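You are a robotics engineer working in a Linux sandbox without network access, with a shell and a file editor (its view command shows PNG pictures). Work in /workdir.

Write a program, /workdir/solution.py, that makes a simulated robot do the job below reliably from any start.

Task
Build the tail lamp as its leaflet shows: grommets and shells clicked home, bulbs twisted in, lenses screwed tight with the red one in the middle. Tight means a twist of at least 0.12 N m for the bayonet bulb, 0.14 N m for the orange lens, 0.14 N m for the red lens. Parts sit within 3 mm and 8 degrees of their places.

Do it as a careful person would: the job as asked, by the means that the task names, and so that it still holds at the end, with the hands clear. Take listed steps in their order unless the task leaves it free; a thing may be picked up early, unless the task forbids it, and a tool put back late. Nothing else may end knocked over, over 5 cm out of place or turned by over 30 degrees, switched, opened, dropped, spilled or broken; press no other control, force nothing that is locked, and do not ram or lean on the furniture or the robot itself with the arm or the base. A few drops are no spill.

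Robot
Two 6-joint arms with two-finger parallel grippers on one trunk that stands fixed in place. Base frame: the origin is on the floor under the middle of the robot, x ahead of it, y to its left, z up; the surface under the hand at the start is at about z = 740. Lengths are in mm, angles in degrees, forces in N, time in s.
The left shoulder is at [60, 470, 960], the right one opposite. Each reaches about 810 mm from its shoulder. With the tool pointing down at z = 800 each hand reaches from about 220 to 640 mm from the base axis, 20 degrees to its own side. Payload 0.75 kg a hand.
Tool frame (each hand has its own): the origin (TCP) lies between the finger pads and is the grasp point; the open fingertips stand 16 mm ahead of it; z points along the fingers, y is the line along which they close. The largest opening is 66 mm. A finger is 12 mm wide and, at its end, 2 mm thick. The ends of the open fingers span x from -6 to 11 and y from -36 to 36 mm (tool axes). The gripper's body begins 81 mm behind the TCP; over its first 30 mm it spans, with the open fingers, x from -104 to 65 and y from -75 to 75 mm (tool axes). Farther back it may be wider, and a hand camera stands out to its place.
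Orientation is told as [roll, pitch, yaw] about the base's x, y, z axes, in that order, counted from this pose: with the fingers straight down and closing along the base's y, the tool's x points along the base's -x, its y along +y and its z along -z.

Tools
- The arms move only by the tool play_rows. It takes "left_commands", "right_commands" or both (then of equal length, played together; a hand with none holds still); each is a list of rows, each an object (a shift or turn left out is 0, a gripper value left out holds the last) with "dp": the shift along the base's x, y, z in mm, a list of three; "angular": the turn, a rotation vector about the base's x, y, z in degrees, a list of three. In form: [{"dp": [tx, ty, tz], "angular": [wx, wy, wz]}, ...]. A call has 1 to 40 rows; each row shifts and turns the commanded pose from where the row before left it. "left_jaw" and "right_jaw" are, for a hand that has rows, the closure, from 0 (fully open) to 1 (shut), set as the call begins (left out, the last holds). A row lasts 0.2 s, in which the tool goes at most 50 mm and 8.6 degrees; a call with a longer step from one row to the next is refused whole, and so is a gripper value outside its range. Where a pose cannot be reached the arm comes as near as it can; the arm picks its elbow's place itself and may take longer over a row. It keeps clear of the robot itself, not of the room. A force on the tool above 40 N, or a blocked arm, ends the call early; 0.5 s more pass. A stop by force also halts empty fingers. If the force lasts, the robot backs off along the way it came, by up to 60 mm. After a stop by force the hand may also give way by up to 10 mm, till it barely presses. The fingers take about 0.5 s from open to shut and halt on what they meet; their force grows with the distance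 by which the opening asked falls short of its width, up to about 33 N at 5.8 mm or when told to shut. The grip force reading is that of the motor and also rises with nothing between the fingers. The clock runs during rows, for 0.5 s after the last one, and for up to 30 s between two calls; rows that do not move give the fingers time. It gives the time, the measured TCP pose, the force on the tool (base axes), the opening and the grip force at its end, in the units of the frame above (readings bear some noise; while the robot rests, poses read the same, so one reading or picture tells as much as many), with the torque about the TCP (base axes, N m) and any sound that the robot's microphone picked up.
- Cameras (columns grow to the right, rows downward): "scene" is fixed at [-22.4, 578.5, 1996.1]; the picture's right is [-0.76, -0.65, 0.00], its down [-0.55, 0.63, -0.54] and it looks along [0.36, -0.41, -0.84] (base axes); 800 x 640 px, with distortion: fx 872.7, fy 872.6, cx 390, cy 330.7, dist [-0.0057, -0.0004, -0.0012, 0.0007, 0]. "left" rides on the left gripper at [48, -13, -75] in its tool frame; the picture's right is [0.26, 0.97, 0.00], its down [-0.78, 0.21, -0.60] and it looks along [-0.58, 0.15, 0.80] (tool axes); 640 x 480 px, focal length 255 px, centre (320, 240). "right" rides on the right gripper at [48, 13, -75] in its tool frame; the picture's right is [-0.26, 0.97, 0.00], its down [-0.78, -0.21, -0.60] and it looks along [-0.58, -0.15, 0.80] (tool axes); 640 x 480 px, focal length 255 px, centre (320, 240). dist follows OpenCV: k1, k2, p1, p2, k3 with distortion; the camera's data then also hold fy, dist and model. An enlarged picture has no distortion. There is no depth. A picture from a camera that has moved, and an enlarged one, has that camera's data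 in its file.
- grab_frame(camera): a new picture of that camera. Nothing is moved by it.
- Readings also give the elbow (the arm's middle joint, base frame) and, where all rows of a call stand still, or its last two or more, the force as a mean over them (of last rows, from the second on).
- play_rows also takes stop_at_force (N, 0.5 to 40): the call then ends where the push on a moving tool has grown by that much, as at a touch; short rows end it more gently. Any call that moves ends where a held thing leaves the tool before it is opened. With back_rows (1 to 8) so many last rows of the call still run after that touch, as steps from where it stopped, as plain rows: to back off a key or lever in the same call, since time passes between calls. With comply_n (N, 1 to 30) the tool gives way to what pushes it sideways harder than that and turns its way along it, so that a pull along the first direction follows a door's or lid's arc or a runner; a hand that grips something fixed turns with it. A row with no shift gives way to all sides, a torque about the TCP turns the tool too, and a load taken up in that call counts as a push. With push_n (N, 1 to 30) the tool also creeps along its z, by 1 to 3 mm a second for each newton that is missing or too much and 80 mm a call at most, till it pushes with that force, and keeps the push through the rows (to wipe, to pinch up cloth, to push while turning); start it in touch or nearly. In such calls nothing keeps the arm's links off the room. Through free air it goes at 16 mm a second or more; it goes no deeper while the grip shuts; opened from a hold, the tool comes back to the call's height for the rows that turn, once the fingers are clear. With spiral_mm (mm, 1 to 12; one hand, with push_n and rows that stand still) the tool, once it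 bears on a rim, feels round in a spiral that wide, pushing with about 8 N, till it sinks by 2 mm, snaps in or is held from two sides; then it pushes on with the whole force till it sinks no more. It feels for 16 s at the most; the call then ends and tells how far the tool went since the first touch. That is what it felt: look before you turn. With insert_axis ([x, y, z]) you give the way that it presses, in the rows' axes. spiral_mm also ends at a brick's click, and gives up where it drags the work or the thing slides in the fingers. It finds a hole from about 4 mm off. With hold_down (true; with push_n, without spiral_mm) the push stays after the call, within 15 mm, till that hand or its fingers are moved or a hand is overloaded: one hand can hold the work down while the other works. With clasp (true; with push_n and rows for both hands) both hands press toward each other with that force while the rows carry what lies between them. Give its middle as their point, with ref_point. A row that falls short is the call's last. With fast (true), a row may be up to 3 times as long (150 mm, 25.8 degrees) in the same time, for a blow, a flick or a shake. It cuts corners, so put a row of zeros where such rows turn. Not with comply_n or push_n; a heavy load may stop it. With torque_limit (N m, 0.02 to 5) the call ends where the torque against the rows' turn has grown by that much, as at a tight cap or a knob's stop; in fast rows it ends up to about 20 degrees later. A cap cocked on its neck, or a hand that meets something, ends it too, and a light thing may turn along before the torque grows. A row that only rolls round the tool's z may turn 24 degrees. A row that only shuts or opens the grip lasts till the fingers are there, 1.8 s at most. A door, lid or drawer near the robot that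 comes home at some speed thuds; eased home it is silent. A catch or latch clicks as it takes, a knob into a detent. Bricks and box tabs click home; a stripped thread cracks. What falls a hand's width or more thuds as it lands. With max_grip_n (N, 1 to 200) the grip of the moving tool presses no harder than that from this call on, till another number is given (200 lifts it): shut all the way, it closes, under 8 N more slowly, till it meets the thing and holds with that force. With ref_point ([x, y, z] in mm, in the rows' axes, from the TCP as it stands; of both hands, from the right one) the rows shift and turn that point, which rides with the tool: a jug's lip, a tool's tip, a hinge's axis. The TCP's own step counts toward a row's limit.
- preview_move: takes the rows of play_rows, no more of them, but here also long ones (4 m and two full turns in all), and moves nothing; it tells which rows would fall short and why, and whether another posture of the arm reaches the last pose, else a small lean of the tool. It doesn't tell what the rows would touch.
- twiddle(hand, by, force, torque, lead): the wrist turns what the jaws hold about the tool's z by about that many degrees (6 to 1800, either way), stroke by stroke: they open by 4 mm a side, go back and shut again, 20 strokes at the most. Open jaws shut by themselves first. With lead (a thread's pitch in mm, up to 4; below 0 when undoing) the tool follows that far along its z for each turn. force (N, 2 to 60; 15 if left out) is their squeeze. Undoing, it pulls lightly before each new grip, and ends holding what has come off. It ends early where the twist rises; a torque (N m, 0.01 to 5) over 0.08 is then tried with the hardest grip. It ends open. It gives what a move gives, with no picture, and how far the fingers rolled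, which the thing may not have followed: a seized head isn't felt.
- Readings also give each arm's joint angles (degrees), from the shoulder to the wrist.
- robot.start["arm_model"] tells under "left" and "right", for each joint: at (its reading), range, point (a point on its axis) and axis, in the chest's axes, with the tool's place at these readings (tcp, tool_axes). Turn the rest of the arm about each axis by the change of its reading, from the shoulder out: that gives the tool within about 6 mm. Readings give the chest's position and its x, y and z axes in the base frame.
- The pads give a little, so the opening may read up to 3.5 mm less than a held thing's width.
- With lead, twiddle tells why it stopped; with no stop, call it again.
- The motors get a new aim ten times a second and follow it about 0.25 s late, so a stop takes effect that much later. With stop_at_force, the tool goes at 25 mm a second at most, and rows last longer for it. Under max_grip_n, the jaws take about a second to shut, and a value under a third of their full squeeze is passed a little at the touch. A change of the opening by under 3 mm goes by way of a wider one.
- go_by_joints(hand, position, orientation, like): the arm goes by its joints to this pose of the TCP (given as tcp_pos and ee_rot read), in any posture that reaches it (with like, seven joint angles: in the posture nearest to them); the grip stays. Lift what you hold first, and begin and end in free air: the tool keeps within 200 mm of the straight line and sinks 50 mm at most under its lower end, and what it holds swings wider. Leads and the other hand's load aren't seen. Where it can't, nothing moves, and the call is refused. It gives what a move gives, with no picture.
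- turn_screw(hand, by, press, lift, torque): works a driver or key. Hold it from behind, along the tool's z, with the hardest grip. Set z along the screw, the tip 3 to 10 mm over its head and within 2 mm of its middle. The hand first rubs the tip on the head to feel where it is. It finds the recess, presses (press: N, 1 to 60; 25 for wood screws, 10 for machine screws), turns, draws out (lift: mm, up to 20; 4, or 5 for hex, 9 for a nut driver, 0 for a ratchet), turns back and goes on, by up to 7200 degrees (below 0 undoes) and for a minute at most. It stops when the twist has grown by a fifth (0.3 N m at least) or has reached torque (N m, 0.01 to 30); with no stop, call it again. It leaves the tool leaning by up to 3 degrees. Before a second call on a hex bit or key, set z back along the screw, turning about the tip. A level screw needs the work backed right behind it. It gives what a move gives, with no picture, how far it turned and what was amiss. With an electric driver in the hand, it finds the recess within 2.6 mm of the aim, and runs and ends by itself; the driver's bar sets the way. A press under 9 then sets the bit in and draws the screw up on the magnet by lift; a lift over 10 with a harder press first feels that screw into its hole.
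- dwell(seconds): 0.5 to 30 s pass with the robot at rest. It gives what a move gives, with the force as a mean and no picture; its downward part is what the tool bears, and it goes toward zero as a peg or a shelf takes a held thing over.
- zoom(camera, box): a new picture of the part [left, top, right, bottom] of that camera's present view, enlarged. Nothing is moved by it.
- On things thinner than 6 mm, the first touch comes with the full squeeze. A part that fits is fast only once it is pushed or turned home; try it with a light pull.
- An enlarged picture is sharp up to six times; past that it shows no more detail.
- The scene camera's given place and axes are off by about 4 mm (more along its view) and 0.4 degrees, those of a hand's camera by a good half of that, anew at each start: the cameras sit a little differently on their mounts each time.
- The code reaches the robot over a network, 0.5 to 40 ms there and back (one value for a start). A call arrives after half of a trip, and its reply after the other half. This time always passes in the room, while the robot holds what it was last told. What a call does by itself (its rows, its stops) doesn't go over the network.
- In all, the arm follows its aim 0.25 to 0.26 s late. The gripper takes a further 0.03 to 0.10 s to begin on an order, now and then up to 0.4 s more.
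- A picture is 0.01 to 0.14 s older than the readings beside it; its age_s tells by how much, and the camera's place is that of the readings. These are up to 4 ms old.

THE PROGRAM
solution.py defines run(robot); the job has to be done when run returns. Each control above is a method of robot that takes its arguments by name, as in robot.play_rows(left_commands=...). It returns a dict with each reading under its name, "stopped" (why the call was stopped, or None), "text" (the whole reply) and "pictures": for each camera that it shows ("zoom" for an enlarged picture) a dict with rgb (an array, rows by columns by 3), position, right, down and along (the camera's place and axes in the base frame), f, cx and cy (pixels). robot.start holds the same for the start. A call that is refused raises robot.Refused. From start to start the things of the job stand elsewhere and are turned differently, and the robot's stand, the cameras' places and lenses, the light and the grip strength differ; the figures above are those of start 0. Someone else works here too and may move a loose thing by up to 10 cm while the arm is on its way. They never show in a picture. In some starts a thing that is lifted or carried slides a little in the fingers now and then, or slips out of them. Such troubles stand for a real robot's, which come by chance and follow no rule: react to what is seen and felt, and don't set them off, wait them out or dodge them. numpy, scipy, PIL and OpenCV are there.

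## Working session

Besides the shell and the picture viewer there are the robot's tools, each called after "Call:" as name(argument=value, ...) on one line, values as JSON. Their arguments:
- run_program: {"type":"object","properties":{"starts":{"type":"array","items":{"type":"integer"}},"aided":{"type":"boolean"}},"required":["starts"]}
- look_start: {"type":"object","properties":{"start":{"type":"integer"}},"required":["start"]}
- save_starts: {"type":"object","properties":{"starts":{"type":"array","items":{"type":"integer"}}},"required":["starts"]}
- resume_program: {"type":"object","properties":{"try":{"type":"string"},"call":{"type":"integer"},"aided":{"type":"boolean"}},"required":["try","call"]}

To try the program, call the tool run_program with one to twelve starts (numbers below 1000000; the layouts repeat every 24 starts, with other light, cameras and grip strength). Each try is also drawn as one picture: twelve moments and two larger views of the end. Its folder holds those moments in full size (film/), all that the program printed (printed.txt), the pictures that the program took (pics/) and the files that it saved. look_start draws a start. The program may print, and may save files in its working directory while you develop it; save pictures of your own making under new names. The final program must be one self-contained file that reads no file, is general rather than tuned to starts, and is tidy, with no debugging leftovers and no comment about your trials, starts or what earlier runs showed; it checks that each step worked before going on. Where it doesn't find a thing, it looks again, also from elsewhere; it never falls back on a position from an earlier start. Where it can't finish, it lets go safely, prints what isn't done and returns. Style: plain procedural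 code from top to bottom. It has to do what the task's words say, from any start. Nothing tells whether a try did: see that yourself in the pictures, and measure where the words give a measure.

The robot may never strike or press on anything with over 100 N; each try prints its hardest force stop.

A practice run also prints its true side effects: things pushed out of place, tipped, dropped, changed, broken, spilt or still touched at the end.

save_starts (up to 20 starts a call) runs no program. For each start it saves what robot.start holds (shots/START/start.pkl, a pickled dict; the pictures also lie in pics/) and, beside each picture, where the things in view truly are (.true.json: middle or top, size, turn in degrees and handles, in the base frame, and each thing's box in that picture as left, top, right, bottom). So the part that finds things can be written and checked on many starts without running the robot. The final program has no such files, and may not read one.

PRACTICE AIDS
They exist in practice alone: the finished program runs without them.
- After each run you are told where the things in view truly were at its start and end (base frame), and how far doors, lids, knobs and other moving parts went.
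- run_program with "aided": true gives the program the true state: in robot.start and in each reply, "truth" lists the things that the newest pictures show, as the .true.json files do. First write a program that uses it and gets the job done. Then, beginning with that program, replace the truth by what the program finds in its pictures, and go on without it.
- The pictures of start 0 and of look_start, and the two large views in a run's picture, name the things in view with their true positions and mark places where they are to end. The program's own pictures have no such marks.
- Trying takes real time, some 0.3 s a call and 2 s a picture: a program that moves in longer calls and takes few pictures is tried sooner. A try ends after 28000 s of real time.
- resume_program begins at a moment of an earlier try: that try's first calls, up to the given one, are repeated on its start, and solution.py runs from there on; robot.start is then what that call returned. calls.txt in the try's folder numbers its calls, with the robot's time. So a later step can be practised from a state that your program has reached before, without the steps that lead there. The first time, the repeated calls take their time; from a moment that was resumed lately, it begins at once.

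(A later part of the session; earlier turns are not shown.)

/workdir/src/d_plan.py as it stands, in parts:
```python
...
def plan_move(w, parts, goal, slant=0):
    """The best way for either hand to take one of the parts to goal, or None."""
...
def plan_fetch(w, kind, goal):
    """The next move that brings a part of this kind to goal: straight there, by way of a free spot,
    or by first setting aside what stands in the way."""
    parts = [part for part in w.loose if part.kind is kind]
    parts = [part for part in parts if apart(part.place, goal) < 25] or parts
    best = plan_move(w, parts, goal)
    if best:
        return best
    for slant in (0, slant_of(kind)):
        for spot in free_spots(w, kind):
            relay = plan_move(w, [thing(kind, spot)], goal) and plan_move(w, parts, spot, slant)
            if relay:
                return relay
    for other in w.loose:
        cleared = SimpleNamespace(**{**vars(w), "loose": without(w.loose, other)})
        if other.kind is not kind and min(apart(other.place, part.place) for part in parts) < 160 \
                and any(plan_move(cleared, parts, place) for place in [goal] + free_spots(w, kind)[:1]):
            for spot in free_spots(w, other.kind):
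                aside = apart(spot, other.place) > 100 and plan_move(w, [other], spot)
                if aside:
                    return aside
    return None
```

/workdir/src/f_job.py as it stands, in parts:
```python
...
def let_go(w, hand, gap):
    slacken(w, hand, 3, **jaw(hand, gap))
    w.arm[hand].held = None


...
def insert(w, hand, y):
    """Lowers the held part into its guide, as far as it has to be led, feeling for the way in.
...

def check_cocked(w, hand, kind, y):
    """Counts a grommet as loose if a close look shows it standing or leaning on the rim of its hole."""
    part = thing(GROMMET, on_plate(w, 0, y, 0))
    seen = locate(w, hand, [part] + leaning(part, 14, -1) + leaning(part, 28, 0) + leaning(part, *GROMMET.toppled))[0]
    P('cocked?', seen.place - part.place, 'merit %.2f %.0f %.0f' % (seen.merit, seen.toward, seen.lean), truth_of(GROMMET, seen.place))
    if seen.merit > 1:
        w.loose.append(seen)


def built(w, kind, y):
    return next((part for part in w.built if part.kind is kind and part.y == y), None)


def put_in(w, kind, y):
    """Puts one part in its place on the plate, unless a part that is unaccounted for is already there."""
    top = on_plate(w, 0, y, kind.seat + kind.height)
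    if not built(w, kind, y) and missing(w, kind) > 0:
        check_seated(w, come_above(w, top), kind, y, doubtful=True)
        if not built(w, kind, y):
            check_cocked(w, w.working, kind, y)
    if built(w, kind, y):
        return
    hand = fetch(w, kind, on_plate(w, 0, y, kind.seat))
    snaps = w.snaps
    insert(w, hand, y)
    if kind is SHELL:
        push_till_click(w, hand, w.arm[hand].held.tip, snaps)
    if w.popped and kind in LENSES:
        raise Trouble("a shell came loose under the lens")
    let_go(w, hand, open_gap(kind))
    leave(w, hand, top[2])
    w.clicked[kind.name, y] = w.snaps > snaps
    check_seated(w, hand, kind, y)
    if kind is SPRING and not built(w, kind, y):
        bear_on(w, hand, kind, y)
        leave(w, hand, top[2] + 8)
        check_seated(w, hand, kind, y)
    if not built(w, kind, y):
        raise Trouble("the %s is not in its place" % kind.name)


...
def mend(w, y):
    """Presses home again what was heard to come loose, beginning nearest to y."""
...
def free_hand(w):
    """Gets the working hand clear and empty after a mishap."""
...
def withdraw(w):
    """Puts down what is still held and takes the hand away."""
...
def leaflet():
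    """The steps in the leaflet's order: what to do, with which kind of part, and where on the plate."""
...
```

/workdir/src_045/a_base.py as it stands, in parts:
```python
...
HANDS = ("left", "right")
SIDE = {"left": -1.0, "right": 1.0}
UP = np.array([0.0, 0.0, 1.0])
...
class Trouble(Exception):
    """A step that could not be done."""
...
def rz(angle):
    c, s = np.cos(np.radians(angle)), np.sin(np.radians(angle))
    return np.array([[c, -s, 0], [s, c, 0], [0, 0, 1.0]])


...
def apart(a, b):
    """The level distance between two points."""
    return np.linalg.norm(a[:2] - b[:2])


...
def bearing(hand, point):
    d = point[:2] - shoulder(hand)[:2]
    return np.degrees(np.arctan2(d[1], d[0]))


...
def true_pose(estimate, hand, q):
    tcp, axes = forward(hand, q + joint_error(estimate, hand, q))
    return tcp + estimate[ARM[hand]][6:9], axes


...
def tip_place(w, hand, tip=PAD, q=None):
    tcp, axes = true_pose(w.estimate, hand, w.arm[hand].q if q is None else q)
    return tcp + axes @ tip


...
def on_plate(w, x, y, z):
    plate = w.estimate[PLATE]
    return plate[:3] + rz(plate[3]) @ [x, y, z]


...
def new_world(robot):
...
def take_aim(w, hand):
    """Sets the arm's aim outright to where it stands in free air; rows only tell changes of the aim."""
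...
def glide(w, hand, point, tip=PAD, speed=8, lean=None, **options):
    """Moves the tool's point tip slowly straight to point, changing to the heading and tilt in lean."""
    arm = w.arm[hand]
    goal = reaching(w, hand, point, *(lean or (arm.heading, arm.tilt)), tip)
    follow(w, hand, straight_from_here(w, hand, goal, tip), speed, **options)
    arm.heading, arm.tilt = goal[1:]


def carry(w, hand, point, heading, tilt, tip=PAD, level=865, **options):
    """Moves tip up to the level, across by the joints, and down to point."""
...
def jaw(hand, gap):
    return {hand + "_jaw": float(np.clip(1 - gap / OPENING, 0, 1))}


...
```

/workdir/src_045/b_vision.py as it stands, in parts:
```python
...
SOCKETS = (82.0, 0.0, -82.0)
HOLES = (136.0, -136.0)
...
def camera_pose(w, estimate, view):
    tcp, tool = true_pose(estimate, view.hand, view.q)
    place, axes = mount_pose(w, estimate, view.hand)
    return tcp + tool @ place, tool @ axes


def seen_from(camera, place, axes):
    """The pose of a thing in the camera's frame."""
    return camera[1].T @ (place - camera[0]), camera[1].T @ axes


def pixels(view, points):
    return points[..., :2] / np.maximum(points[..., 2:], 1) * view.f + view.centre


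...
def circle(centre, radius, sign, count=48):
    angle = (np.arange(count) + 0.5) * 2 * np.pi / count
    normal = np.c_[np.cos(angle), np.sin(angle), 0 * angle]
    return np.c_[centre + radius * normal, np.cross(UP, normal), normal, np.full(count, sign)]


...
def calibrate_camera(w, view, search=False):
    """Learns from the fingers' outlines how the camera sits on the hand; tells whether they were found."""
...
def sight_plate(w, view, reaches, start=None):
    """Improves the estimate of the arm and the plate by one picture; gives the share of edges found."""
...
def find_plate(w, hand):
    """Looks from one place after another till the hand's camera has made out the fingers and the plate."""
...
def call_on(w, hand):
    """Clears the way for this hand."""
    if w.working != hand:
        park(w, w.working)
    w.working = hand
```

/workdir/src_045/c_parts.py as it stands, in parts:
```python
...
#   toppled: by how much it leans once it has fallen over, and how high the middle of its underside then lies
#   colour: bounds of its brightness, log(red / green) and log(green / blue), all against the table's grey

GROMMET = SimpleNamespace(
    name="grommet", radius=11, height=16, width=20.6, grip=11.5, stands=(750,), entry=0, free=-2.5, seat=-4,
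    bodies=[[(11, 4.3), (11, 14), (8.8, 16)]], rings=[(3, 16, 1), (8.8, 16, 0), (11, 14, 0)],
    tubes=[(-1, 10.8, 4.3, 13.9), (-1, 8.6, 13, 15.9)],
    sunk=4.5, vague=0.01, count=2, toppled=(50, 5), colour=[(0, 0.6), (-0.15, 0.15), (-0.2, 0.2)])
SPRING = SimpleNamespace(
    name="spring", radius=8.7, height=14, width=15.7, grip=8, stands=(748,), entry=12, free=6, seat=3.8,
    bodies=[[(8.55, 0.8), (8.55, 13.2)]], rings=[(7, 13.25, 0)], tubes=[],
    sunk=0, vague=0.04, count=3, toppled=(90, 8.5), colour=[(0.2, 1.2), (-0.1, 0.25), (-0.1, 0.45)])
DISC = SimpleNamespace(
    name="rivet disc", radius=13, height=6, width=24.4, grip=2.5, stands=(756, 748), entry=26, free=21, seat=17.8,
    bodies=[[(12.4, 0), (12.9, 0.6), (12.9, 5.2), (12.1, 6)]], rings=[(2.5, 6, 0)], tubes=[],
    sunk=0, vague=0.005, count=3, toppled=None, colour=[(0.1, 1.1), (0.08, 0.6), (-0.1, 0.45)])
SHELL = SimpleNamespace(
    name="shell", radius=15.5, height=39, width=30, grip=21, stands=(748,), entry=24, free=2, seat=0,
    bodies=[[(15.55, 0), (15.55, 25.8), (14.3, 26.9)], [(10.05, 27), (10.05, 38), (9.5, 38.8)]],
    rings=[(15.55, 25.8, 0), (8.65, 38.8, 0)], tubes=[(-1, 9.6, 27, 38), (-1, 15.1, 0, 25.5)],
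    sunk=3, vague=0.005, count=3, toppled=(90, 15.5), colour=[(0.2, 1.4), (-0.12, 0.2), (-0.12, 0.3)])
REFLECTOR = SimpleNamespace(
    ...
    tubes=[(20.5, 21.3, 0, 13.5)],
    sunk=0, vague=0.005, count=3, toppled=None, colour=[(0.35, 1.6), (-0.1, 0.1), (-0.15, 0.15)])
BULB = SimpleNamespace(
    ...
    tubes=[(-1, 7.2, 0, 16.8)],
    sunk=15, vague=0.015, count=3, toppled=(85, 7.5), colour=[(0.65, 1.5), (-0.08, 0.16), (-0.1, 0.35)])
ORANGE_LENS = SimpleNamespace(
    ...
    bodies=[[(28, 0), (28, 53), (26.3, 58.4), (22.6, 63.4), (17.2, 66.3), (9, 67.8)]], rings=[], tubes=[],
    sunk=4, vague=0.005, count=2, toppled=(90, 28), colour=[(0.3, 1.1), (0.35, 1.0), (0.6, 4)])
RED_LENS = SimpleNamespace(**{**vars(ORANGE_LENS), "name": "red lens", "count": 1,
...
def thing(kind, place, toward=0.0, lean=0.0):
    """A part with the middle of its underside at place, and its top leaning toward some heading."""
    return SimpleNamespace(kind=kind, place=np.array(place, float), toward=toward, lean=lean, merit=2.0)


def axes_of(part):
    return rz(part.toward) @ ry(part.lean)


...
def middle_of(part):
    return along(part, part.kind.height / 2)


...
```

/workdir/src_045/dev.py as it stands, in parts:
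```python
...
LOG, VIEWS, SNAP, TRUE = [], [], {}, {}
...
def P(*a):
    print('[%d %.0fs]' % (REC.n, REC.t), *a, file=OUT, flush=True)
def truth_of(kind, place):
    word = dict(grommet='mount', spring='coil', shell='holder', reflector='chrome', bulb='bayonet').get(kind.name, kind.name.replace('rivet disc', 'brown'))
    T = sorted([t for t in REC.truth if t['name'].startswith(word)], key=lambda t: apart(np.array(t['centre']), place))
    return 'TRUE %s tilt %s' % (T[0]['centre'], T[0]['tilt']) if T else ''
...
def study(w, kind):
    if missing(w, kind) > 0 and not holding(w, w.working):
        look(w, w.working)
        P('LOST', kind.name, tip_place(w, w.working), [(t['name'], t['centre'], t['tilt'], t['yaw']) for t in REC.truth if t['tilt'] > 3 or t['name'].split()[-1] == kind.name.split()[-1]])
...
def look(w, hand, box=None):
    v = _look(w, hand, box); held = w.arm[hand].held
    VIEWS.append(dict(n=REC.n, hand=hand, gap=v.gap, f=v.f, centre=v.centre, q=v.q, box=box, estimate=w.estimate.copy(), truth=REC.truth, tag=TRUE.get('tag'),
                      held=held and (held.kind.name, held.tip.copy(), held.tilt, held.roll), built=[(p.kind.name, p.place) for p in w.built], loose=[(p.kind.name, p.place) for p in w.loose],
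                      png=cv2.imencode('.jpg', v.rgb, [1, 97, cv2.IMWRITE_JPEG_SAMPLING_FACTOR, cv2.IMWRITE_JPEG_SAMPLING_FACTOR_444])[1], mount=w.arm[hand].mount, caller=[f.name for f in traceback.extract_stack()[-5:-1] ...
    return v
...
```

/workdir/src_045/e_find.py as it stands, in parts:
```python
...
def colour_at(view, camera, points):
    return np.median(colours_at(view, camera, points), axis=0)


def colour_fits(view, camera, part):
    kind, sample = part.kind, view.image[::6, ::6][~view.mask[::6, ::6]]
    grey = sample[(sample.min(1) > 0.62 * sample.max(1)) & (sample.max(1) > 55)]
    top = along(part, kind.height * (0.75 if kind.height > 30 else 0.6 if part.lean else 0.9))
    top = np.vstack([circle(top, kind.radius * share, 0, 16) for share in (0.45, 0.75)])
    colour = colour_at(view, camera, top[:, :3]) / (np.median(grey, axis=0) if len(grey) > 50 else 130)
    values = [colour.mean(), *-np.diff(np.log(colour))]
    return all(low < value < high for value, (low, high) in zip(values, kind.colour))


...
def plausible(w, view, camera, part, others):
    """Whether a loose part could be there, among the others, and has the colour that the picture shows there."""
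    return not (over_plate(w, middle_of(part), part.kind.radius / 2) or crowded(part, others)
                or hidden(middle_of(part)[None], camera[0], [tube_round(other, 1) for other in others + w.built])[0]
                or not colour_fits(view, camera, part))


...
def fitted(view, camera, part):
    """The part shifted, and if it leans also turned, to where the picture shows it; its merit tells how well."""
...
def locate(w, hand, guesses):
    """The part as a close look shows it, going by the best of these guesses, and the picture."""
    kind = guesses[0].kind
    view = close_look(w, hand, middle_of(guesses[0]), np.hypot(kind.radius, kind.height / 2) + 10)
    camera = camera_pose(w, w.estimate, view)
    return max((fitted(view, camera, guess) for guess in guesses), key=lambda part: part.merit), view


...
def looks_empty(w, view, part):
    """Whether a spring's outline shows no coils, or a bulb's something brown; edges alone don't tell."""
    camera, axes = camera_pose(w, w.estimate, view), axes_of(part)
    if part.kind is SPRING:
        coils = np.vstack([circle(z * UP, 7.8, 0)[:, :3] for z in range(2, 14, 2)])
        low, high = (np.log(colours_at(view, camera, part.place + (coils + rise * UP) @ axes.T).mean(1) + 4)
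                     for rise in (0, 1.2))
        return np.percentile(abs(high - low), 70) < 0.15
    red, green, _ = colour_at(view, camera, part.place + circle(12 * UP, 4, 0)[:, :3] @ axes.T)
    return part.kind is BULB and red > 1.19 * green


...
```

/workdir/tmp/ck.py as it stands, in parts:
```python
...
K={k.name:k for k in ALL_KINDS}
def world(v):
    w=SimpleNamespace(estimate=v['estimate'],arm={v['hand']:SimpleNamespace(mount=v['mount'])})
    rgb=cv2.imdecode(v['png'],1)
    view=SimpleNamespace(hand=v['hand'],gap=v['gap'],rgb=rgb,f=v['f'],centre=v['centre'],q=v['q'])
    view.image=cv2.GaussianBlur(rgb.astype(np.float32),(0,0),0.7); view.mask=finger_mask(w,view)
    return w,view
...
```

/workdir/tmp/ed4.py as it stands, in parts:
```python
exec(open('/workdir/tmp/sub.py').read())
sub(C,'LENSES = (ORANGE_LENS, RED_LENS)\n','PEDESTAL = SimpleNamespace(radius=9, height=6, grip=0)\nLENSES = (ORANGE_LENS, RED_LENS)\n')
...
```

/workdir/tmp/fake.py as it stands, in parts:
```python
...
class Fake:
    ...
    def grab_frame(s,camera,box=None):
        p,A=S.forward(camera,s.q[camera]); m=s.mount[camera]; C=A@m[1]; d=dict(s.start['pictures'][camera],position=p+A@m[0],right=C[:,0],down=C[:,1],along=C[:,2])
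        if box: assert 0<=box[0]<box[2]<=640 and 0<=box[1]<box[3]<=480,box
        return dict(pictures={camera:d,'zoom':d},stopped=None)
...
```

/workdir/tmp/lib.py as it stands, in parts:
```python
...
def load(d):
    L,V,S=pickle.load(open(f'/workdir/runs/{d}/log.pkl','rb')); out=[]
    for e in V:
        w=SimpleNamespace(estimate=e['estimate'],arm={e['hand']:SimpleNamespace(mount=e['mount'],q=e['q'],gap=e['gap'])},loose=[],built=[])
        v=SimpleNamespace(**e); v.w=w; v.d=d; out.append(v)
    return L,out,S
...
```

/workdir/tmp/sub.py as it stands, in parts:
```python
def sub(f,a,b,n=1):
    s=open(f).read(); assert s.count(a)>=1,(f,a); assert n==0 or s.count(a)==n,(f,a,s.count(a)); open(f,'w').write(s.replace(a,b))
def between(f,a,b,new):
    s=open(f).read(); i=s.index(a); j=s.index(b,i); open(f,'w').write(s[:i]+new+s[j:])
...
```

View /workdir/tmp/ck.png

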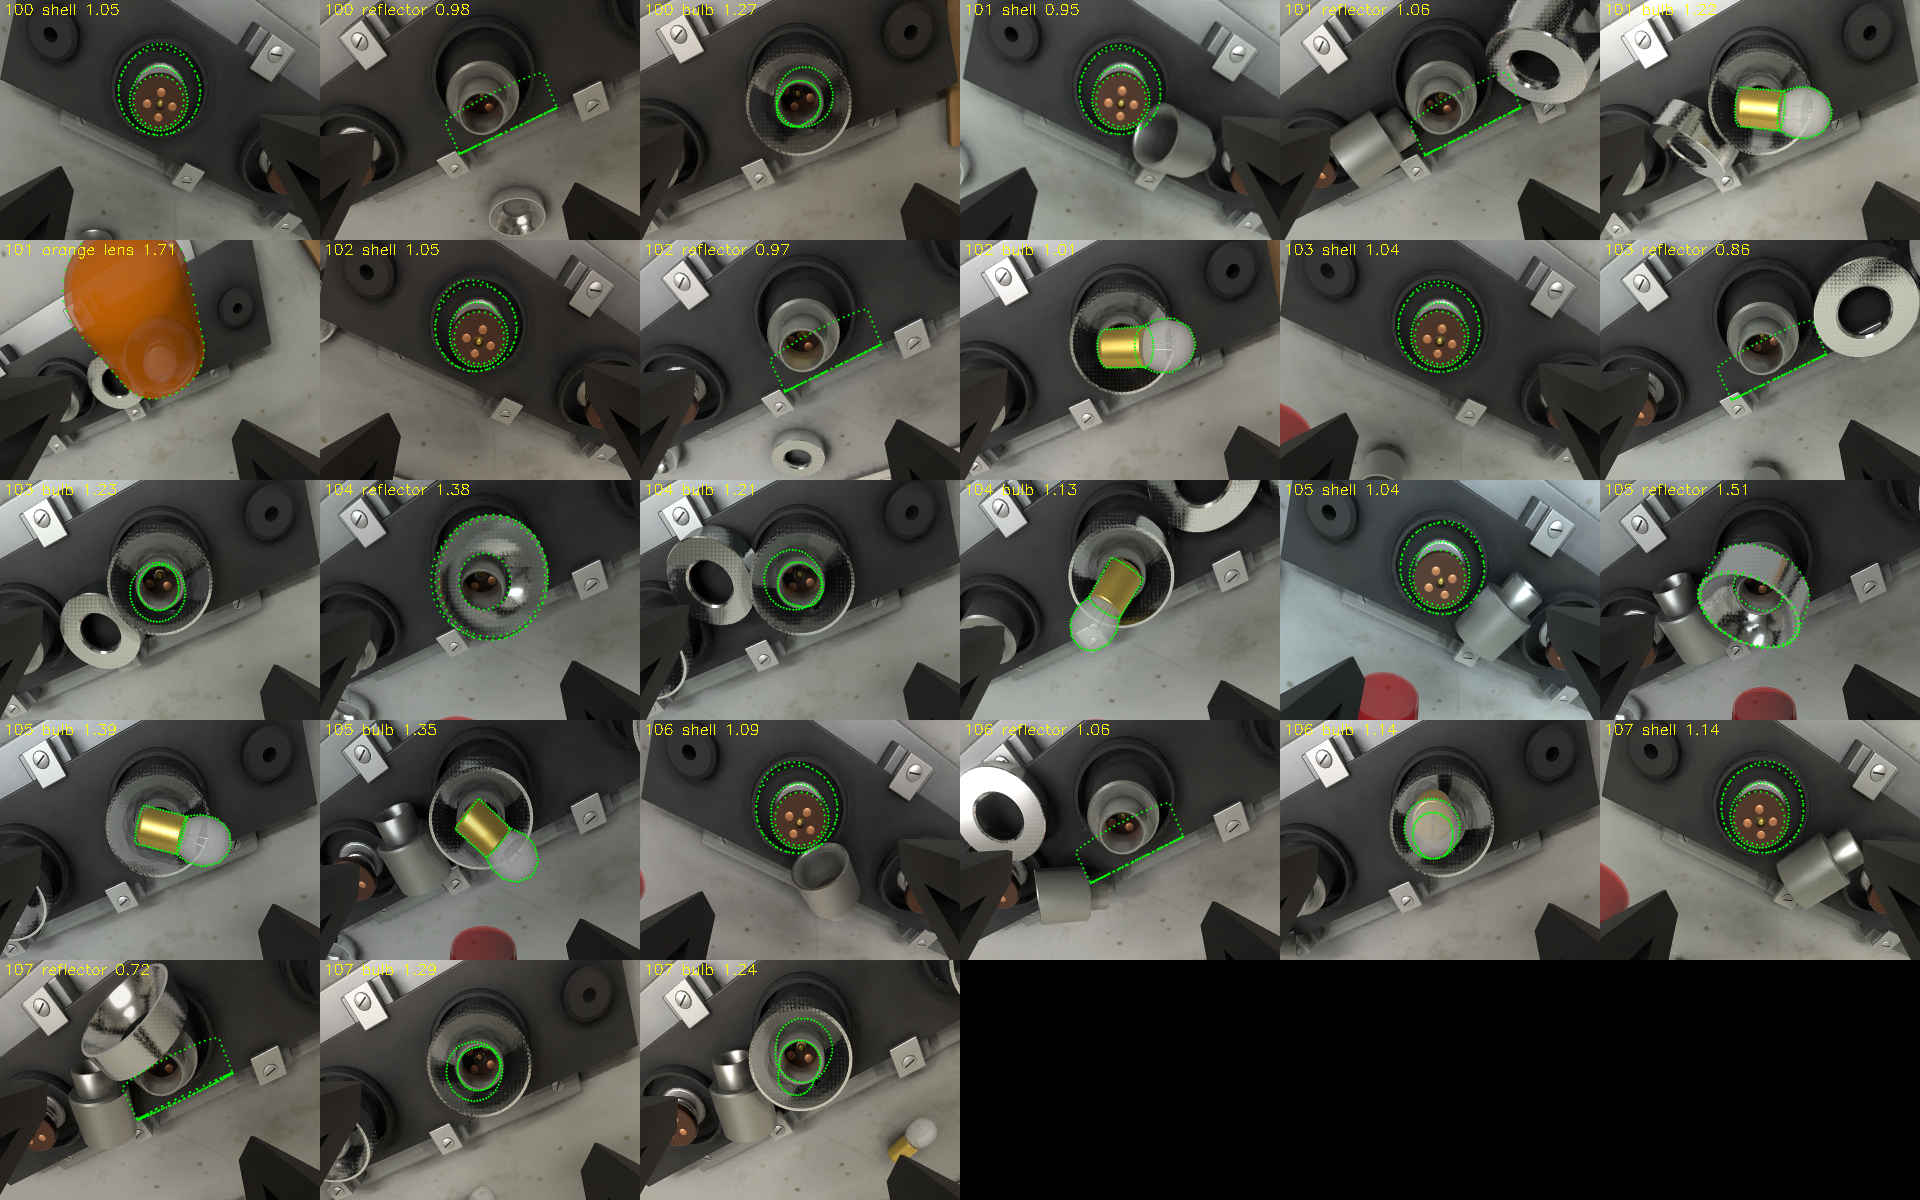

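```bash
cd /workdir && cp src_045/d_plan.py src/d_plan.py && python3 - <<'EOF'
exec(open('/workdir/tmp/sub.py').read())
sub(D,'''    parts = [part for part in w.loose if part.kind is kind]
    best = plan_move(w, parts, goal)
''','''    parts = [part for part in w.loose if part.kind is kind]
    parts = [part for part in parts if apart(part.place, goal) < 25] or parts
    best = plan_move(w, parts, goal)
''')
sub(C,'''#   colour: bounds''','''#   cocked: the same for the ways in which it may be caught on its guide
#   colour: bounds''')
sub(C,"colour=[(0, 0.6), (-0.15, 0.15), (-0.2, 0.2)])","colour=[(0, 0.6), (-0.15, 0.15), (-0.2, 0.2)],\n    cocked=[(0, 0), (14, -1), (28, 0), (50, 5)])")
sub(C,"colour=[(0.2, 1.2), (-0.1, 0.25), (-0.1, 0.45)])","colour=[(0.2, 1.2), (-0.1, 0.25), (-0.1, 0.45)],\n    cocked=[])")
sub(C,"colour=[(0.1, 1.1), (0.08, 0.6), (-0.1, 0.45)])","colour=[(0.1, 1.1), (0.08, 0.6), (-0.1, 0.45)],\n    cocked=[])")
sub(C,"colour=[(0.2, 1.4), (-0.12, 0.2), (-0.12, 0.3)])","colour=[(0.2, 1.4), (-0.12, 0.2), (-0.12, 0.3)],\n    cocked=[(0, 24), (14, 21), (28, 20), (42, 20)])")
sub(C,"colour=[(0.35, 1.6), (-0.1, 0.1), (-0.15, 0.15)])","colour=[(0.35, 1.6), (-0.1, 0.1), (-0.15, 0.15)],\n    cocked=[(0, 39), (14, 37), (28, 35), (40, 33)])")
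sub(C,"colour=[(0.65, 1.5), (-0.08, 0.16), (-0.1, 0.35)])","colour=[(0.65, 1.5), (-0.08, 0.16), (-0.1, 0.35)],\n    cocked=[(0, 39), (25, 38), (76, 42)])")
sub(C,"colour=[(0.3, 1.1), (0.35, 1.0), (0.6, 4)])","colour=[(0.3, 1.1), (0.35, 1.0), (0.6, 4)],\n    cocked=[(0, 41), (18, 35), (35, 33), (52, 32)])")
sub(E,'''def colour_fits(view, camera, part):
''','''def colour_fits(view, camera, part):
    """Whether the brightness, and each of the two hues, that the picture shows at a part's top are its own."""
''')
sub(E,"return all(low < value < high for value, (low, high) in zip(values, kind.colour))","return [low < value < high for value, (low, high) in zip(values, kind.colour)]")
sub(E,"or not colour_fits(view, camera, part))","or not all(colour_fits(view, camera, part)))")
between(F,'def check_cocked(','def built(','''def check_cocked(w, hand, kind, y):
    """Counts a part as loose if a close look shows it standing or leaning on the rim of its guide."""
    guesses = [thing(kind, on_plate(w, 0, y, height) - 8 * np.sin(np.radians(lean)) * rz(toward)[:, 0], toward, lean)
               for lean, height in kind.cocked for toward in range(0, 360, 15 if lean else 360)]
    seen, view = locate(w, hand, guesses)
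    hues = colour_fits(view, camera_pose(w, w.estimate, view), seen)[1:]
    P('cocked?', kind.name, seen.place - on_plate(w, 0, y, 0), 'merit %.2f %.0f %.0f' % (seen.merit, seen.toward, seen.lean), hues, looks_empty(w, view, seen), truth_of(kind, seen.place))
    if seen.merit > 1 and all(hues) and not looks_empty(w, view, seen):
        w.loose.append(seen)


''')
sub(F,'''        if not built(w, kind, y):
            check_cocked(w, w.working, kind, y)
''','''        if kind.cocked and (kind.name, y) in w.clicked and not built(w, kind, y):
            check_cocked(w, w.working, kind, y)
''')
sub(F,'''    snaps = w.snaps
    insert(w, hand, y)
''','''    snaps, w.clicked[kind.name, y] = w.snaps, False
    insert(w, hand, y)
''')
EOF
./build.sh src/f_job.py src/dev.py && cat > tmp/ck2.py <<'EOF'
exec(open('/workdir/tmp/ck.py').read().split("HOOK=")[0])
for d in sorted(sum((glob.glob('runs/%s_start*'%a) for a in sys.argv[1:]),[])):
    try: LOG,V,_=pickle.load(open(d+'/log.pkl','rb'))
    except Exception: continue
    for i,v in enumerate(V):
        if v['tag'] and v['tag'][0]=='cocked': kind,y=K[v['tag'][1]],v['tag'][2]; vs=[v,V[i-1]]
        elif 'check_cocked' in v['caller']: kind,y=GROMMET,None; vs=[v]
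        else: continue
        out=''
        for v in vs:
            w,view=world(v); cam=camera_pose(w,w.estimate,view)
            if y is None: y=min(HOLES,key=lambda y: np.linalg.norm(pixels(view,seen_from(cam,on_plate(w,0,y,0),np.eye(3))[0])-[320,240]))
            axis=on_plate(w,0,y,0)
            G=[thing(kind, on_plate(w, 0, y, height) - 8 * np.sin(np.radians(lean)) * rz(toward)[:, 0], toward, lean) for lean, height in kind.cocked for toward in range(0, 360, 15 if lean else 360)]
            p=max((fitted(view,cam,g) for g in G),key=lambda p:p.merit)
            hues=colour_fits(view,cam,p)[1:]; e=looks_empty(w,view,p)
            red,green,_=colour_at(view,cam,p.place+circle(12*UP,4,0)[:,:3]@axes_of(p).T)
            out+=' | %s %.2f mid %s tw %.0f lean %.0f hue %s r/g %.2f'%('YES' if p.merit>1 and all(hues) and not e else 'no',p.merit,middle_of(p)-axis,p.toward,p.lean,all(hues),red/green)
        print(d[5:],kind.name,out,flush=True)
EOF
python3 tmp/ck2.py 046 03? 040 041 2>&1 | sed 's/array//g; s/  */ /g'
```

```text
037_start46 grommet | YES 1.30 mid [ 0.6 -2.4 6.8] tw 268 lean 23 hue True r/g 1.01
046_start100 shell | no 0.99 mid [-8.4 -6.2 42.4] tw 194 lean 13 hue False r/g 1.42 | no 1.15 mid [-8.3 -7. 42.3] tw 179 lean 12 hue False r/g 1.42
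046_start100 reflector | no 0.58 mid [-8.9 7.1 39.4] tw 259 lean 40 hue True r/g 1.02 | no 0.76 mid [-7. 4.1 38.2] tw 180 lean 40 hue True r/g 1.02
046_start100 bulb | no 1.24 mid [-4.5 2.5 55. ] tw 138 lean 23 hue False r/g 1.41 | no 1.54 mid [-4.8 2.3 55.5] tw 150 lean 25 hue False r/g 1.35
046_start101 shell | no 0.90 mid [-8.7 -6.4 41. ] tw 176 lean 13 hue False r/g 1.37 | no 1.05 mid [-8.5 -6.3 40.9] tw 175 lean 14 hue False r/g 1.36
046_start101 reflector | no 0.60 mid [-3.3 0. 41.4] tw 181 lean 29 hue True r/g 1.06 | no 0.69 mid [-8.5 4. 44.2] tw 120 lean 16 hue True r/g 1.24
046_start101 bulb | YES 1.25 mid [ 4.6 9.2 47.2] tw 63 lean 76 hue True r/g 1.18 | YES 1.39 mid [ 4.8 9.3 47.1] tw 62 lean 79 hue True r/g 1.17
046_start101 orange lens | YES 1.72 mid [-25.6 0.3 52.8] tw 177 lean 52 hue True r/g 1.88 | YES 1.65 mid [-25.6 0.3 52.7] tw 178 lean 52 hue True r/g 1.85
046_start102 shell | no 1.05 mid [-9.6 -6.4 39.8] tw 198 lean 14 hue False r/g 1.52 | no 1.18 mid [-9.7 -6.4 39.9] tw 197 lean 14 hue False r/g 1.50
046_start102 reflector | no 0.69 mid [-7.5 7.3 35.8] tw 131 lean 42 hue True r/g 1.00 | no 0.73 mid [-6.9 4.1 38.5] tw 91 lean 39 hue False r/g 1.02
046_start102 bulb | YES 1.21 mid [ 3.6 10.3 47. ] tw 70 lean 81 hue True r/g 1.18 | YES 1.36 mid [ 3.7 10.4 47. ] tw 73 lean 73 hue True r/g 1.18
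046_start103 shell | no 1.05 mid [-9.8 -4.7 40.9] tw 192 lean 14 hue False r/g 1.43 | no 1.16 mid [-9.9 -4.7 41.1] tw 194 lean 14 hue False r/g 1.43
046_start103 reflector | no 0.68 mid [-6.8 4.3 38.2] tw 179 lean 41 hue True r/g 0.98 | no 0.75 mid [-7. 4.4 38.9] tw 116 lean 40 hue False r/g 0.96
046_start103 bulb | no 1.40 mid [-4. 1.7 51.2] tw 150 lean 26 hue False r/g 1.23 | no 1.59 mid [-5.3 2.2 56.8] tw 174 lean 23 hue False r/g 1.26
046_start104 reflector | YES 1.36 mid [-2.8 5.1 41.6] tw 121 lean 32 hue True r/g 1.14 | YES 1.43 mid [-2.8 5.1 41.6] tw 121 lean 32 hue True r/g 1.10
046_start104 bulb | no 1.28 mid [-5.2 1.8 55.2] tw 165 lean 25 hue True r/g 1.20 | no 1.49 mid [-4.8 1.2 53.9] tw 176 lean 25 hue False r/g 1.27
046_start104 bulb | YES 1.34 mid [ 4.2 -10.9 48.6] tw 297 lean 77 hue True r/g 1.16 | YES 1.29 mid [ 4.3 -10.9 48.6] tw 297 lean 77 hue True r/g 1.18
046_start105 shell | no 1.03 mid [-8.4 -5.9 41.3] tw 196 lean 13 hue False r/g 1.29 | no 1.17 mid [-8.4 -6.8 41. ] tw 180 lean 12 hue False r/g 1.30
046_start105 reflector | YES 1.52 mid [ 1.2 -3.4 41.2] tw 287 lean 26 hue True r/g 0.98 | YES 1.58 mid [ 1.2 -3.5 41.1] tw 287 lean 26 hue True r/g 0.98
046_start105 bulb | YES 1.39 mid [ 5.7 8.8 46.9] tw 54 lean 78 hue True r/g 1.14 | YES 1.39 mid [ 5.6 8.8 47.3] tw 54 lean 78 hue True r/g 1.15
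046_start105 bulb | YES 1.29 mid [10.6 3.8 46.1] tw 22 lean 77 hue True r/g 1.15 | YES 1.26 mid [ 9.9 4. 47.1] tw 22 lean 78 hue True r/g 1.15
046_start106 shell | no 1.03 mid [-7.9 -5.7 40.1] tw 182 lean 14 hue False r/g 1.46 | no 1.16 mid [-7.9 -6. 40.4] tw 174 lean 13 hue False r/g 1.43
046_start106 reflector | no 0.77 mid [-5.9 4.4 37.4] tw 181 lean 39 hue False r/g 1.00 | no 0.81 mid [-6. 4.3 37.1] tw 182 lean 39 hue False r/g 1.00
046_start106 bulb | YES 1.36 mid [-7.4 -0.3 57.4] tw 0 lean 0 hue True r/g 1.06 | YES 1.53 mid [-7.5 -0.4 57.5] tw 0 lean 0 hue True r/g 1.07
046_start107 shell | no 1.09 mid [-8.6 -5.2 41.5] tw 206 lean 14 hue False r/g 1.43 | no 1.18 mid [-9.1 -5.2 41.5] tw 209 lean 14 hue False r/g 1.44
046_start107 reflector | no 0.45 mid [-8.9 -4.4 37.7] tw 332 lean 39 hue True r/g 1.02 | no 0.54 mid [ 2.8 1.9 37.2] tw 60 lean 40 hue True r/g 1.02
046_start107 bulb | no 1.27 mid [-4.6 1.7 55.5] tw 165 lean 24 hue True r/g 1.25 | no 1.45 mid [-4.8 3. 55.7] tw 150 lean 26 hue False r/g 1.25
046_start107 bulb | no 1.21 mid [-5.5 2.2 53.3] tw 166 lean 25 hue True r/g 1.43 | no 1.43 mid [-4.6 3.2 55.2] tw 151 lean 25 hue True r/g 1.27
```

```bash
cd /workdir && python3 - <<'EOF'
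exec(open('/workdir/tmp/sub.py').read())
sub(C,"cocked=[(0, 39), (25, 38), (76, 42)])","cocked=[(0, 39), (76, 42)])")
sub(E,"    red, green, _ = colour_at(view, camera, part.place + circle(12 * UP, 4, 0)[:, :3] @ axes.T)\n",
"    glass = circle((27 if part.lean > 45 else 12) * UP, 4, 0)[:, :3]\n    red, green, _ = colour_at(view, camera, part.place + glass @ axes.T)\n")
EOF
./build.sh src/f_job.py src/dev.py && sed -i 's/circle(12\*UP,4,0)/circle((27 if p.lean>45 else 12)*UP,4,0)/' tmp/ck2.py && python3 tmp/ck2.py 046 2>&1 | grep bulb | sed 's/array//g; s/  */ /g'
cat > src/xg.py <<'EOF'

_bring, DROPS, RNG, BLOCKED = bring_over, {}, None, set()
WHERE = {'shell': (-82, 0), 'reflector': (82, 0, -82), 'bulb': (82, 0, -82), 'orange lens': (82, -82), 'red lens': (0,)}
NATURAL = lambda w: abs(w.robot.start['left_tcp_pos'][0] - X82) < 0.05
def socket_of(w, goal):
    return min(SOCKETS, key=lambda y: apart(on_plate(w, 0, y, 0), goal))
def bring_over(w, hand, goal, rise, slant=8):
    global RNG
    arm = w.arm[hand]; held = arm.held; y = socket_of(w, goal); key = held.kind.name, y
    RNG = RNG or np.random.default_rng(int(abs(w.robot.start['left_tcp_pos'][0]) * 10))
    if goal[2] > 755 and y in WHERE.get(key[0], ()) and key not in DROPS:
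        DROPS[key] = 1
        off = rz(RNG.uniform(0, 360))[:, 0] * RNG.uniform(2.5, 6)
        _bring(w, hand, goal + off, rise)
        glide(w, hand, goal + off + (rise - 15) * UP, held.tip)
        P('DROP', key, tip_place(w, hand, held.tip) - goal, 'tilt', arm.tilt, held.tilt)
        let_go(w, hand, held.kind.width + 14)
        raise Trouble('dropped on purpose')
    _bring(w, hand, goal, rise, slant)
_survey = survey
def survey(w, hand, kinds, centre, stray=False):
    if stray and any(k[0] == kinds[0].name for k in DROPS):
        study(w, kinds[0]); raise Trouble('gone: it was found elsewhere')
    _survey(w, hand, kinds, centre, stray)
_fetch = fetch
def fetch(w, kind, goal):
    if (kind.name, socket_of(w, goal)) in DROPS and not any(p.kind is kind and apart(p.place, goal) < 25 for p in w.loose):
        study(w, kind); raise Trouble('gone: it was found elsewhere')
    return _fetch(w, kind, goal)
def persist(w, step, kind, y):
    if step is tighten or y in BLOCKED: return
    for attempt in range(4):
        try:
            if attempt:
                free_hand(w); mend(w, y)
            step(w, kind, y)
            if step is put_in and (kind.name, y) in DROPS: P('RECOVERED', kind.name, y)
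            return mend(w, y)
        except Trouble as trouble:
            P('TROUBLE', trouble)
            if 'was found' in str(trouble) or 'reached' in str(trouble) or attempt == 3:
                P('GIVEN UP', kind.name); BLOCKED.add(y)
                w.built.append(thing(kind, on_plate(w, 0, y, kind.entry))); w.built[-1].y = 999
                return free_hand(w)
EOF
echo "LAST=17" > src/xh.py; ./build.sh src/f_job.py src/xh.py src/dev.py
```

```text
046_start100 bulb | no 1.05 mid [-4.5 1.8 57.8] tw 0 lean 0 hue True r/g 1.50 | no 1.29 mid [-7.4 1.9 58.4] tw 0 lean 0 hue False r/g 1.40
046_start101 bulb | YES 1.25 mid [ 4.6 9.2 47.2] tw 63 lean 76 hue True r/g 1.01 | YES 1.39 mid [ 4.8 9.3 47.1] tw 62 lean 79 hue True r/g 1.00
046_start102 bulb | YES 1.21 mid [ 3.6 10.3 47. ] tw 70 lean 81 hue True r/g 1.01 | YES 1.36 mid [ 3.7 10.4 47. ] tw 73 lean 73 hue True r/g 1.01
046_start103 bulb | no 1.15 mid [-4.2 2.1 57.1] tw 0 lean 0 hue True r/g 1.39 | no 1.20 mid [-3.8 2. 57.9] tw 0 lean 0 hue True r/g 1.20
046_start104 bulb | no 1.01 mid [-6. 4.2 56.6] tw 0 lean 0 hue False r/g 1.39 | no 1.24 mid [-7.3 2.2 58. ] tw 0 lean 0 hue False r/g 1.45
046_start104 bulb | YES 1.34 mid [ 4.2 -10.9 48.6] tw 297 lean 77 hue True r/g 0.98 | YES 1.29 mid [ 4.3 -10.9 48.6] tw 297 lean 77 hue True r/g 0.98
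046_start105 bulb | YES 1.39 mid [ 5.7 8.8 46.9] tw 54 lean 78 hue True r/g 0.98 | YES 1.39 mid [ 5.6 8.8 47.3] tw 54 lean 78 hue True r/g 0.98
046_start105 bulb | YES 1.29 mid [10.6 3.8 46.1] tw 22 lean 77 hue True r/g 0.98 | YES 1.26 mid [ 9.9 4. 47.1] tw 22 lean 78 hue True r/g 0.98
046_start106 bulb | YES 1.36 mid [-7.4 -0.3 57.4] tw 0 lean 0 hue True r/g 1.06 | YES 1.53 mid [-7.5 -0.4 57.5] tw 0 lean 0 hue True r/g 1.07
046_start107 bulb | no 1.12 mid [-3.3 1.7 58.7] tw 0 lean 0 hue True r/g 1.31 | no 1.25 mid [-8.4 3.4 56.8] tw 0 lean 0 hue True r/g 1.36
046_start107 bulb | no 0.91 mid [-4.6 4.2 57.5] tw 0 lean 0 hue True r/g 1.48 | no 1.18 mid [-5.6 3.9 58.7] tw 0 lean 0 hue True r/g 1.42
```

Call:
run_program(starts=[82], aided=true)

```text
start 82: the program ran to its end; ended at 553 s after 424 calls; force stops 0; side effects: none; picture: runs/047_start82/film.png
truly, at the start (base frame, mm): coil spring middle [404.0, 345.0, 755.0], turned -61.0 degrees; brown rivet disc middle [455.0, 373.0, 759.0], turned -61.0 degrees; chrome reflector middle [533.0, -167.0, 747.0], turned -89.0 degrees; coil spring middle [433.0, 292.0, 755.0], turned 9.0 degrees; brown rivet disc middle [484.0, 320.0, 759.0], turned -36.0 degrees; chrome reflector middle [532.0, -248.0, 747.0], turned -75.0 degrees; coil spring middle [462.0, 240.0, 755.0], turned 79.0 degrees; brown rivet disc middle [513.0, 268.0, 759.0], turned -11.0 degrees; chrome reflector middle [469.0, -346.0, 747.0], turned -78.0 degrees; holder shell middle [505.0, 401.0, 767.0], turned -61.0 degrees; bayonet bulb middle [350.0, -128.0, 762.0], turned -55.0 degrees; orange lens middle [654.0, -237.0, 774.0], turned -85.0 degrees; holder shell middle [534.0, 348.0, 767.0], turned -61.0 degrees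; bayonet bulb middle [376.0, -165.0, 762.0], turned -55.0 degrees; red lens middle [608.0, -154.0, 774.0], turned -85.0 degrees; holder shell middle [564.0, 296.0, 767.0], turned -61.0 degrees
truly, at the end (base frame, mm): brown rivet disc middle [495.0, -58.0, 787.0], turned -144.0 degrees; chrome reflector middle [533.0, -167.0, 747.0], turned -89.0 degrees; brown rivet disc middle [495.0, 107.0, 787.0], turned -85.0 degrees; chrome reflector middle [532.0, -248.0, 747.0], turned -75.0 degrees; brown rivet disc middle [495.0, 25.0, 787.0], turned -38.0 degrees; chrome reflector middle [495.0, 107.0, 800.0], turned -57.0 degrees; holder shell middle [495.0, 25.0, 786.0], turned -98.0 degrees; bayonet bulb middle [353.0, -127.0, 762.0], turned -55.0 degrees; orange lens middle [654.0, -237.0, 774.0], turned -85.0 degrees; holder shell middle [495.0, 107.0, 786.0], turned -86.0 degrees; bayonet bulb middle [378.0, -164.0, 762.0], turned -52.0 degrees; red lens middle [608.0, -154.0, 774.0], turned -85.0 degrees; holder shell middle [495.0, -57.0, 786.0], turned -53.0 degrees; bayonet bulb middle [404.0, -202.0, 762.0], turned -59.0 degrees; orange lens middle [664.0, -315.0, 774.0], turned -98.0 degrees; mounting grommet middle [495.0, 161.0, 768.0], turned 9.0 degrees
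The tail lamp is built.
```

```bash
cd /workdir && grep -n "STEP 1[0-6]\|TROUBLE\|STOPPED\|LOST\|cocked\|seated?.*shell\|HEARD" runs/047_start82/notes.txt | cut -c1-260 | tail -32; diff <(cut -d' ' -f2- runs/045_start82/calls.txt | head -350) <(cut -d' ' -f2- runs/047_start82/calls.txt | head -350) | head -6
```

```text
49:[68 107s] HEARD snap
78:[126 183s] HEARD snap
176:[283 376s] ==== STEP 10 put_in shell -82.0
198:[318 414s] HEARD snap
200:[321 417s] seated? shell [-0.3  0.2  0.7] merit 1.71 False TRUE [495.0, -57.0, 786.0] tilt 0
201:[321 417s] ==== STEP 11 click_home shell -82.0
202:[321 417s] ==== STEP 12 put_in shell 0.0
223:[348 451s] HEARD snap
225:[351 454s] seated? shell [-0.3  0.1  1.2] merit 1.70 False TRUE [495.0, 25.0, 786.0] tilt 0
226:[351 454s] ==== STEP 13 click_home shell 0.0
227:[351 454s] ==== STEP 14 put_in shell 82.0
251:[381 487s] HEARD snap
253:[384 491s] seated? shell [-0.1  0.   1.5] merit 1.79 False TRUE [495.0, 107.0, 786.0] tilt 0
254:[384 491s] ==== STEP 15 click_home shell 82.0
255:[384 491s] ==== STEP 16 put_in reflector 82.0
270:[411 528s] HEARD pop
278:[422 547s] HEARD snap
13,39c13,42
< 24.4 s grab_frame
< 30.2 s play_rows
< 34.5 s play_rows
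< 34.5 s grab_frame
< 37.7 s play_rows
```

```bash
cd /workdir && cat > src/xi.py <<'EOF'

def calibrate(w, hand):
    side = -SIDE[hand]
    find_plate(w, hand)
    for x, y, z, swing, tilt, gap in ((-15, 110, 85, 60, 0, 54), (-15, 120, 75, -55, 0, 60), (0, -60, 85, 0, 35, 66), (-10, 20, 85, 30, 25, 54)):
        point = on_plate(w, x, side * y, z)
        carry(w, hand, point, bearing(hand, point) + side * swing, tilt, level=860, **jaw(hand, gap))
        view = look(w, hand); calibrate_camera(w, view)
        P('plate', sight_plate(w, view, (12, 8, 8, 5, 3, 2, 2)))
def job(robot):
    pics = {h: robot.grab_frame(camera=h)['pictures'][h] for h in HANDS}
    robot.start = dict(robot.start, pictures=pics)
    w = new_world(robot)
    for h in HANDS:
        a = w.arm[h]; axes = true_pose(w.estimate, h, a.q)[1]
        a.heading = np.degrees(np.arctan2(-axes[0, 1], axes[1, 1])); a.tilt = np.degrees(np.arctan2(-axes[2, 0], -axes[2, 2]))
        take_aim(w, h)
    for h in HANDS[::-1]:
        call_on(w, h); calibrate(w, h)
    for kind, ys in ((GROMMET, HOLES), (SPRING, SOCKETS), (DISC, SOCKETS), (SHELL, (-82.0,))):
        for y in ys:
            p = thing(kind, on_plate(w, 0, y, kind.seat)); p.y = y; w.built.append(p); w.clicked[kind.name, y] = True
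    w.loose.append(thing(SHELL, [505, 401, 748])); w.clicked['shell', 0.0] = False
    for step in leaflet()[12:14]:
        P('==== STEP', step[0].__name__); persist(w, *step)
    P('DONE'); withdraw(w)
EOF
./build.sh src/f_job.py src/xi.py src/dev.py
```

```text
(no output)
```

Call:
resume_program(try="045_start82", call=349, aided=true)

```text
start 82: the program ran to its end; ended at 2983 s after 512 calls; force stops 0; side effects: lb shell on the floor; picture: runs/048_start82/film.png
truly, at the start (base frame, mm): coil spring middle [404.0, 345.0, 755.0], turned -61.0 degrees; brown rivet disc middle [455.0, 373.0, 759.0], turned -61.0 degrees; chrome reflector middle [533.0, -167.0, 747.0], turned -89.0 degrees; coil spring middle [433.0, 292.0, 755.0], turned 9.0 degrees; brown rivet disc middle [484.0, 320.0, 759.0], turned -36.0 degrees; chrome reflector middle [532.0, -248.0, 747.0], turned -75.0 degrees; coil spring middle [462.0, 240.0, 755.0], turned 79.0 degrees; brown rivet disc middle [513.0, 268.0, 759.0], turned -11.0 degrees; chrome reflector middle [469.0, -346.0, 747.0], turned -78.0 degrees; holder shell middle [505.0, 401.0, 767.0], turned -61.0 degrees; bayonet bulb middle [350.0, -128.0, 762.0], turned -55.0 degrees; orange lens middle [654.0, -237.0, 774.0], turned -85.0 degrees; holder shell middle [534.0, 348.0, 767.0], turned -61.0 degrees; bayonet bulb middle [376.0, -165.0, 762.0], turned -55.0 degrees; red lens middle [608.0, -154.0, 774.0], turned -85.0 degrees; holder shell middle [564.0, 296.0, 767.0], turned -61.0 degrees
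truly, at the end (base frame, mm): brown rivet disc middle [495.0, -58.0, 787.0], turned -143.0 degrees; chrome reflector middle [533.0, -167.0, 747.0], turned -89.0 degrees; brown rivet disc middle [495.0, 107.0, 787.0], turned -77.0 degrees; chrome reflector middle [532.0, -248.0, 747.0], turned -75.0 degrees; brown rivet disc middle [495.0, 24.0, 787.0], turned -2.0 degrees; chrome reflector middle [469.0, -346.0, 747.0], turned -78.0 degrees; holder shell middle [422.0, 17.0, 759.0], turned -81.0 degrees; bayonet bulb middle [351.0, -128.0, 762.0], turned -55.0 degrees; orange lens middle [654.0, -237.0, 774.0], turned -85.0 degrees; holder shell middle [918.0, 977.0, 16.0], turned 0.0 degrees; bayonet bulb middle [376.0, -165.0, 762.0], turned -55.0 degrees; red lens middle [608.0, -154.0, 774.0], turned -85.0 degrees; holder shell middle [495.0, -57.0, 786.0], turned -53.0 degrees; bayonet bulb middle [402.0, -202.0, 762.0], turned -55.0 degrees; orange lens middle [664.0, -315.0, 774.0], turned -98.0 degrees; mounting grommet middle [495.0, 161.0, 768.0], turned 20.0 degrees
<run_path>.Trouble: no shell was found within reach
```

```bash
cd /workdir && cp tmp/final_045.py solution.py; grep -v "sink\|push" runs/048_start82/notes.txt | cut -c1-250 | head -70; python3 - <<'EOF'
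import pickle,cv2,numpy as np
from PIL import Image
LOG,V,_=pickle.load(open('/workdir/runs/048_start82/log.pkl','rb'))
print([(v['n'],v['caller'][-2:]) for v in V[:30]])
T=[]
for v in V[4:24]:
    im=cv2.resize(cv2.imdecode(v['png'],1),(400,300)); cv2.putText(im,'%d %s'%(v['n'],v['caller'][-2]),(3,16),0,0.6,(255,255,0),1); T.append(im)
Image.fromarray(np.vstack([np.hstack(T[i:i+5]) for i in range(0,20,5)])).save('/workdir/tmp/m48.png')
EOF
```

```text
[5 459s]   carried 3.1
[6 463s]   carried 0.5
[8 467s]   carried 1.3
[9 467s] plate 0.6723549488054608
[10 473s]   carried 3.0
[11 473s] plate 0.6977225672877847
[12 477s]   carried 1.6
[13 477s] plate 0.7329842931937173
[14 480s]   carried 0.7
[15 480s] plate 0.6559139784946236
[16 485s]   carried 3.2
[17 489s]   carried 0.8
[19 493s]   carried 0.5
[20 493s] plate 0.717391304347826
[21 499s]   carried 2.0
[22 499s] plate 0.6763485477178424
[23 502s]   carried 1.7
[24 502s] plate 0.6733668341708543
[25 506s]   carried 1.1
[26 506s] plate 0.6459627329192547
[26 506s] ==== STEP put_in
[27 508s]   carried 1.4
[28 508s] over left 10 plate 0.90
[29 508s] seated? shell [-3.8  1.1  0.1] merit 0.71 False TRUE [480.0, 27.0, 795.0] tilt 53
[30 508s] cocked? shell [-1.8  0.5 20.2] merit 0.83 165 41 [np.True_, np.True_] False TRUE [480.0, 27.0, 795.0] tilt 53
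[31 516s]   carried 1.3
[32 516s] locate shell left tilt 14 14 [501.2 395.7 747.9] [-3.8 -5.3 -0.1] merit 0.09 0 0 TRUE [534.0, 349.0, 767.0] tilt 0
[34 524s]   carried 0.7
[36 537s]   carried 3.4
[38 550s]   carried 1.9
[40 560s]   carried 2.8
[42 570s]   carried 0.6
[44 583s]   carried 2.4
[46 597s]   carried 1.9
[48 597s] stray? shell [807.3 308.1 755.3] 257 88 score 0.45 merit 0.51 False
[49 597s] stray? shell [764.  302.6 754. ] 77 91 score 0.43 merit 0.71 False
[50 597s] stray? shell [735.3 346.4 755.2] 260 86 score 0.41 merit 0.59 False
[51 611s]   carried 2.1
[53 622s]   carried 4.0
[55 634s]   carried 2.6
[57 645s]   carried 1.7
[59 658s]   carried 2.5
[61 658s] stray? shell [394.9 387.  755.6] 299 89 score 0.39 merit 0.64 False
[62 658s] stray? shell [379.4 362.7 755.7] 119 93 score 0.38 merit 0.82 False
[63 672s]   carried 1.9
[65 686s]   carried 2.5
[67 700s]   carried 1.5
[69 700s] stray? shell [552.5  22.2 757.6] 180 90 score 0.39 merit 0.60 False
[70 712s]   carried 2.7
[72 724s]   carried 1.2
[74 734s]   carried 1.5
[76 747s]   carried 3.4
[78 757s]   carried 2.0
[80 757s] stray? shell [ 357.4 -134.2  755.6] 35 90 score 0.47 merit 0.76 False
[81 771s]   carried 2.9
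[82 776s]   carried 1.3
[84 788s]   carried 1.3
[86 802s]   carried 3.5
[88 814s]   carried 1.2
[90 828s]   carried 1.1
[92 842s]   carried 4.3
[94 855s]   carried 1.8
[96 855s] stray? shell [687.  -29.8 755.1] 28 92 score 0.36 merit 0.62 False
[97 871s]   carried 3.2
[99 884s]   carried 1.0
[101 899s]   carried 3.4
[103 914s]   carried 1.1
[105 914s] stray? shell [751.1 -40.4 754.3] 102 86 score 0.40 merit 0.63 False
[106 927s]   carried 3.4
[108 942s]   carried 1.4
[(7, ['calibrate', 'find_plate']), (9, ['job', 'calibrate']), (11, ['job', 'calibrate']), (13, ['job', 'calibrate']), (15, ['job', 'calibrate']), (18, ['calibrate', 'find_plate']), (20, ['job', 'calibrate']), (22, ['job', 'calibrate']), (24, ['job', 'calibrate']), (26, ['job', 'calibrate']), (28, ['come_above', 'come_over']), (29, ['locate', 'close_look']), (30, ['locate', 'close_look']), (32, ['locate', 'close_look']), (33, ['fetch', 'grasp']), (35, ['fetch', 'survey']), (37, ['fetch', 'survey']), (39, ['fetch', 'survey']), (41, ['fetch', 'survey']), (43, ['fetch', 'survey']), (45, ['fetch', 'survey']), (47, ['fetch', 'survey']), (48, ['locate', 'close_look']), (49, ['locate', 'close_look']), (50, ['locate', 'close_look']), (52, ['fetch', 'survey']), (54, ['fetch', 'survey']), (56, ['fetch', 'survey']), (58, ['fetch', 'survey']), (60, ['fetch', 'survey'])]
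```

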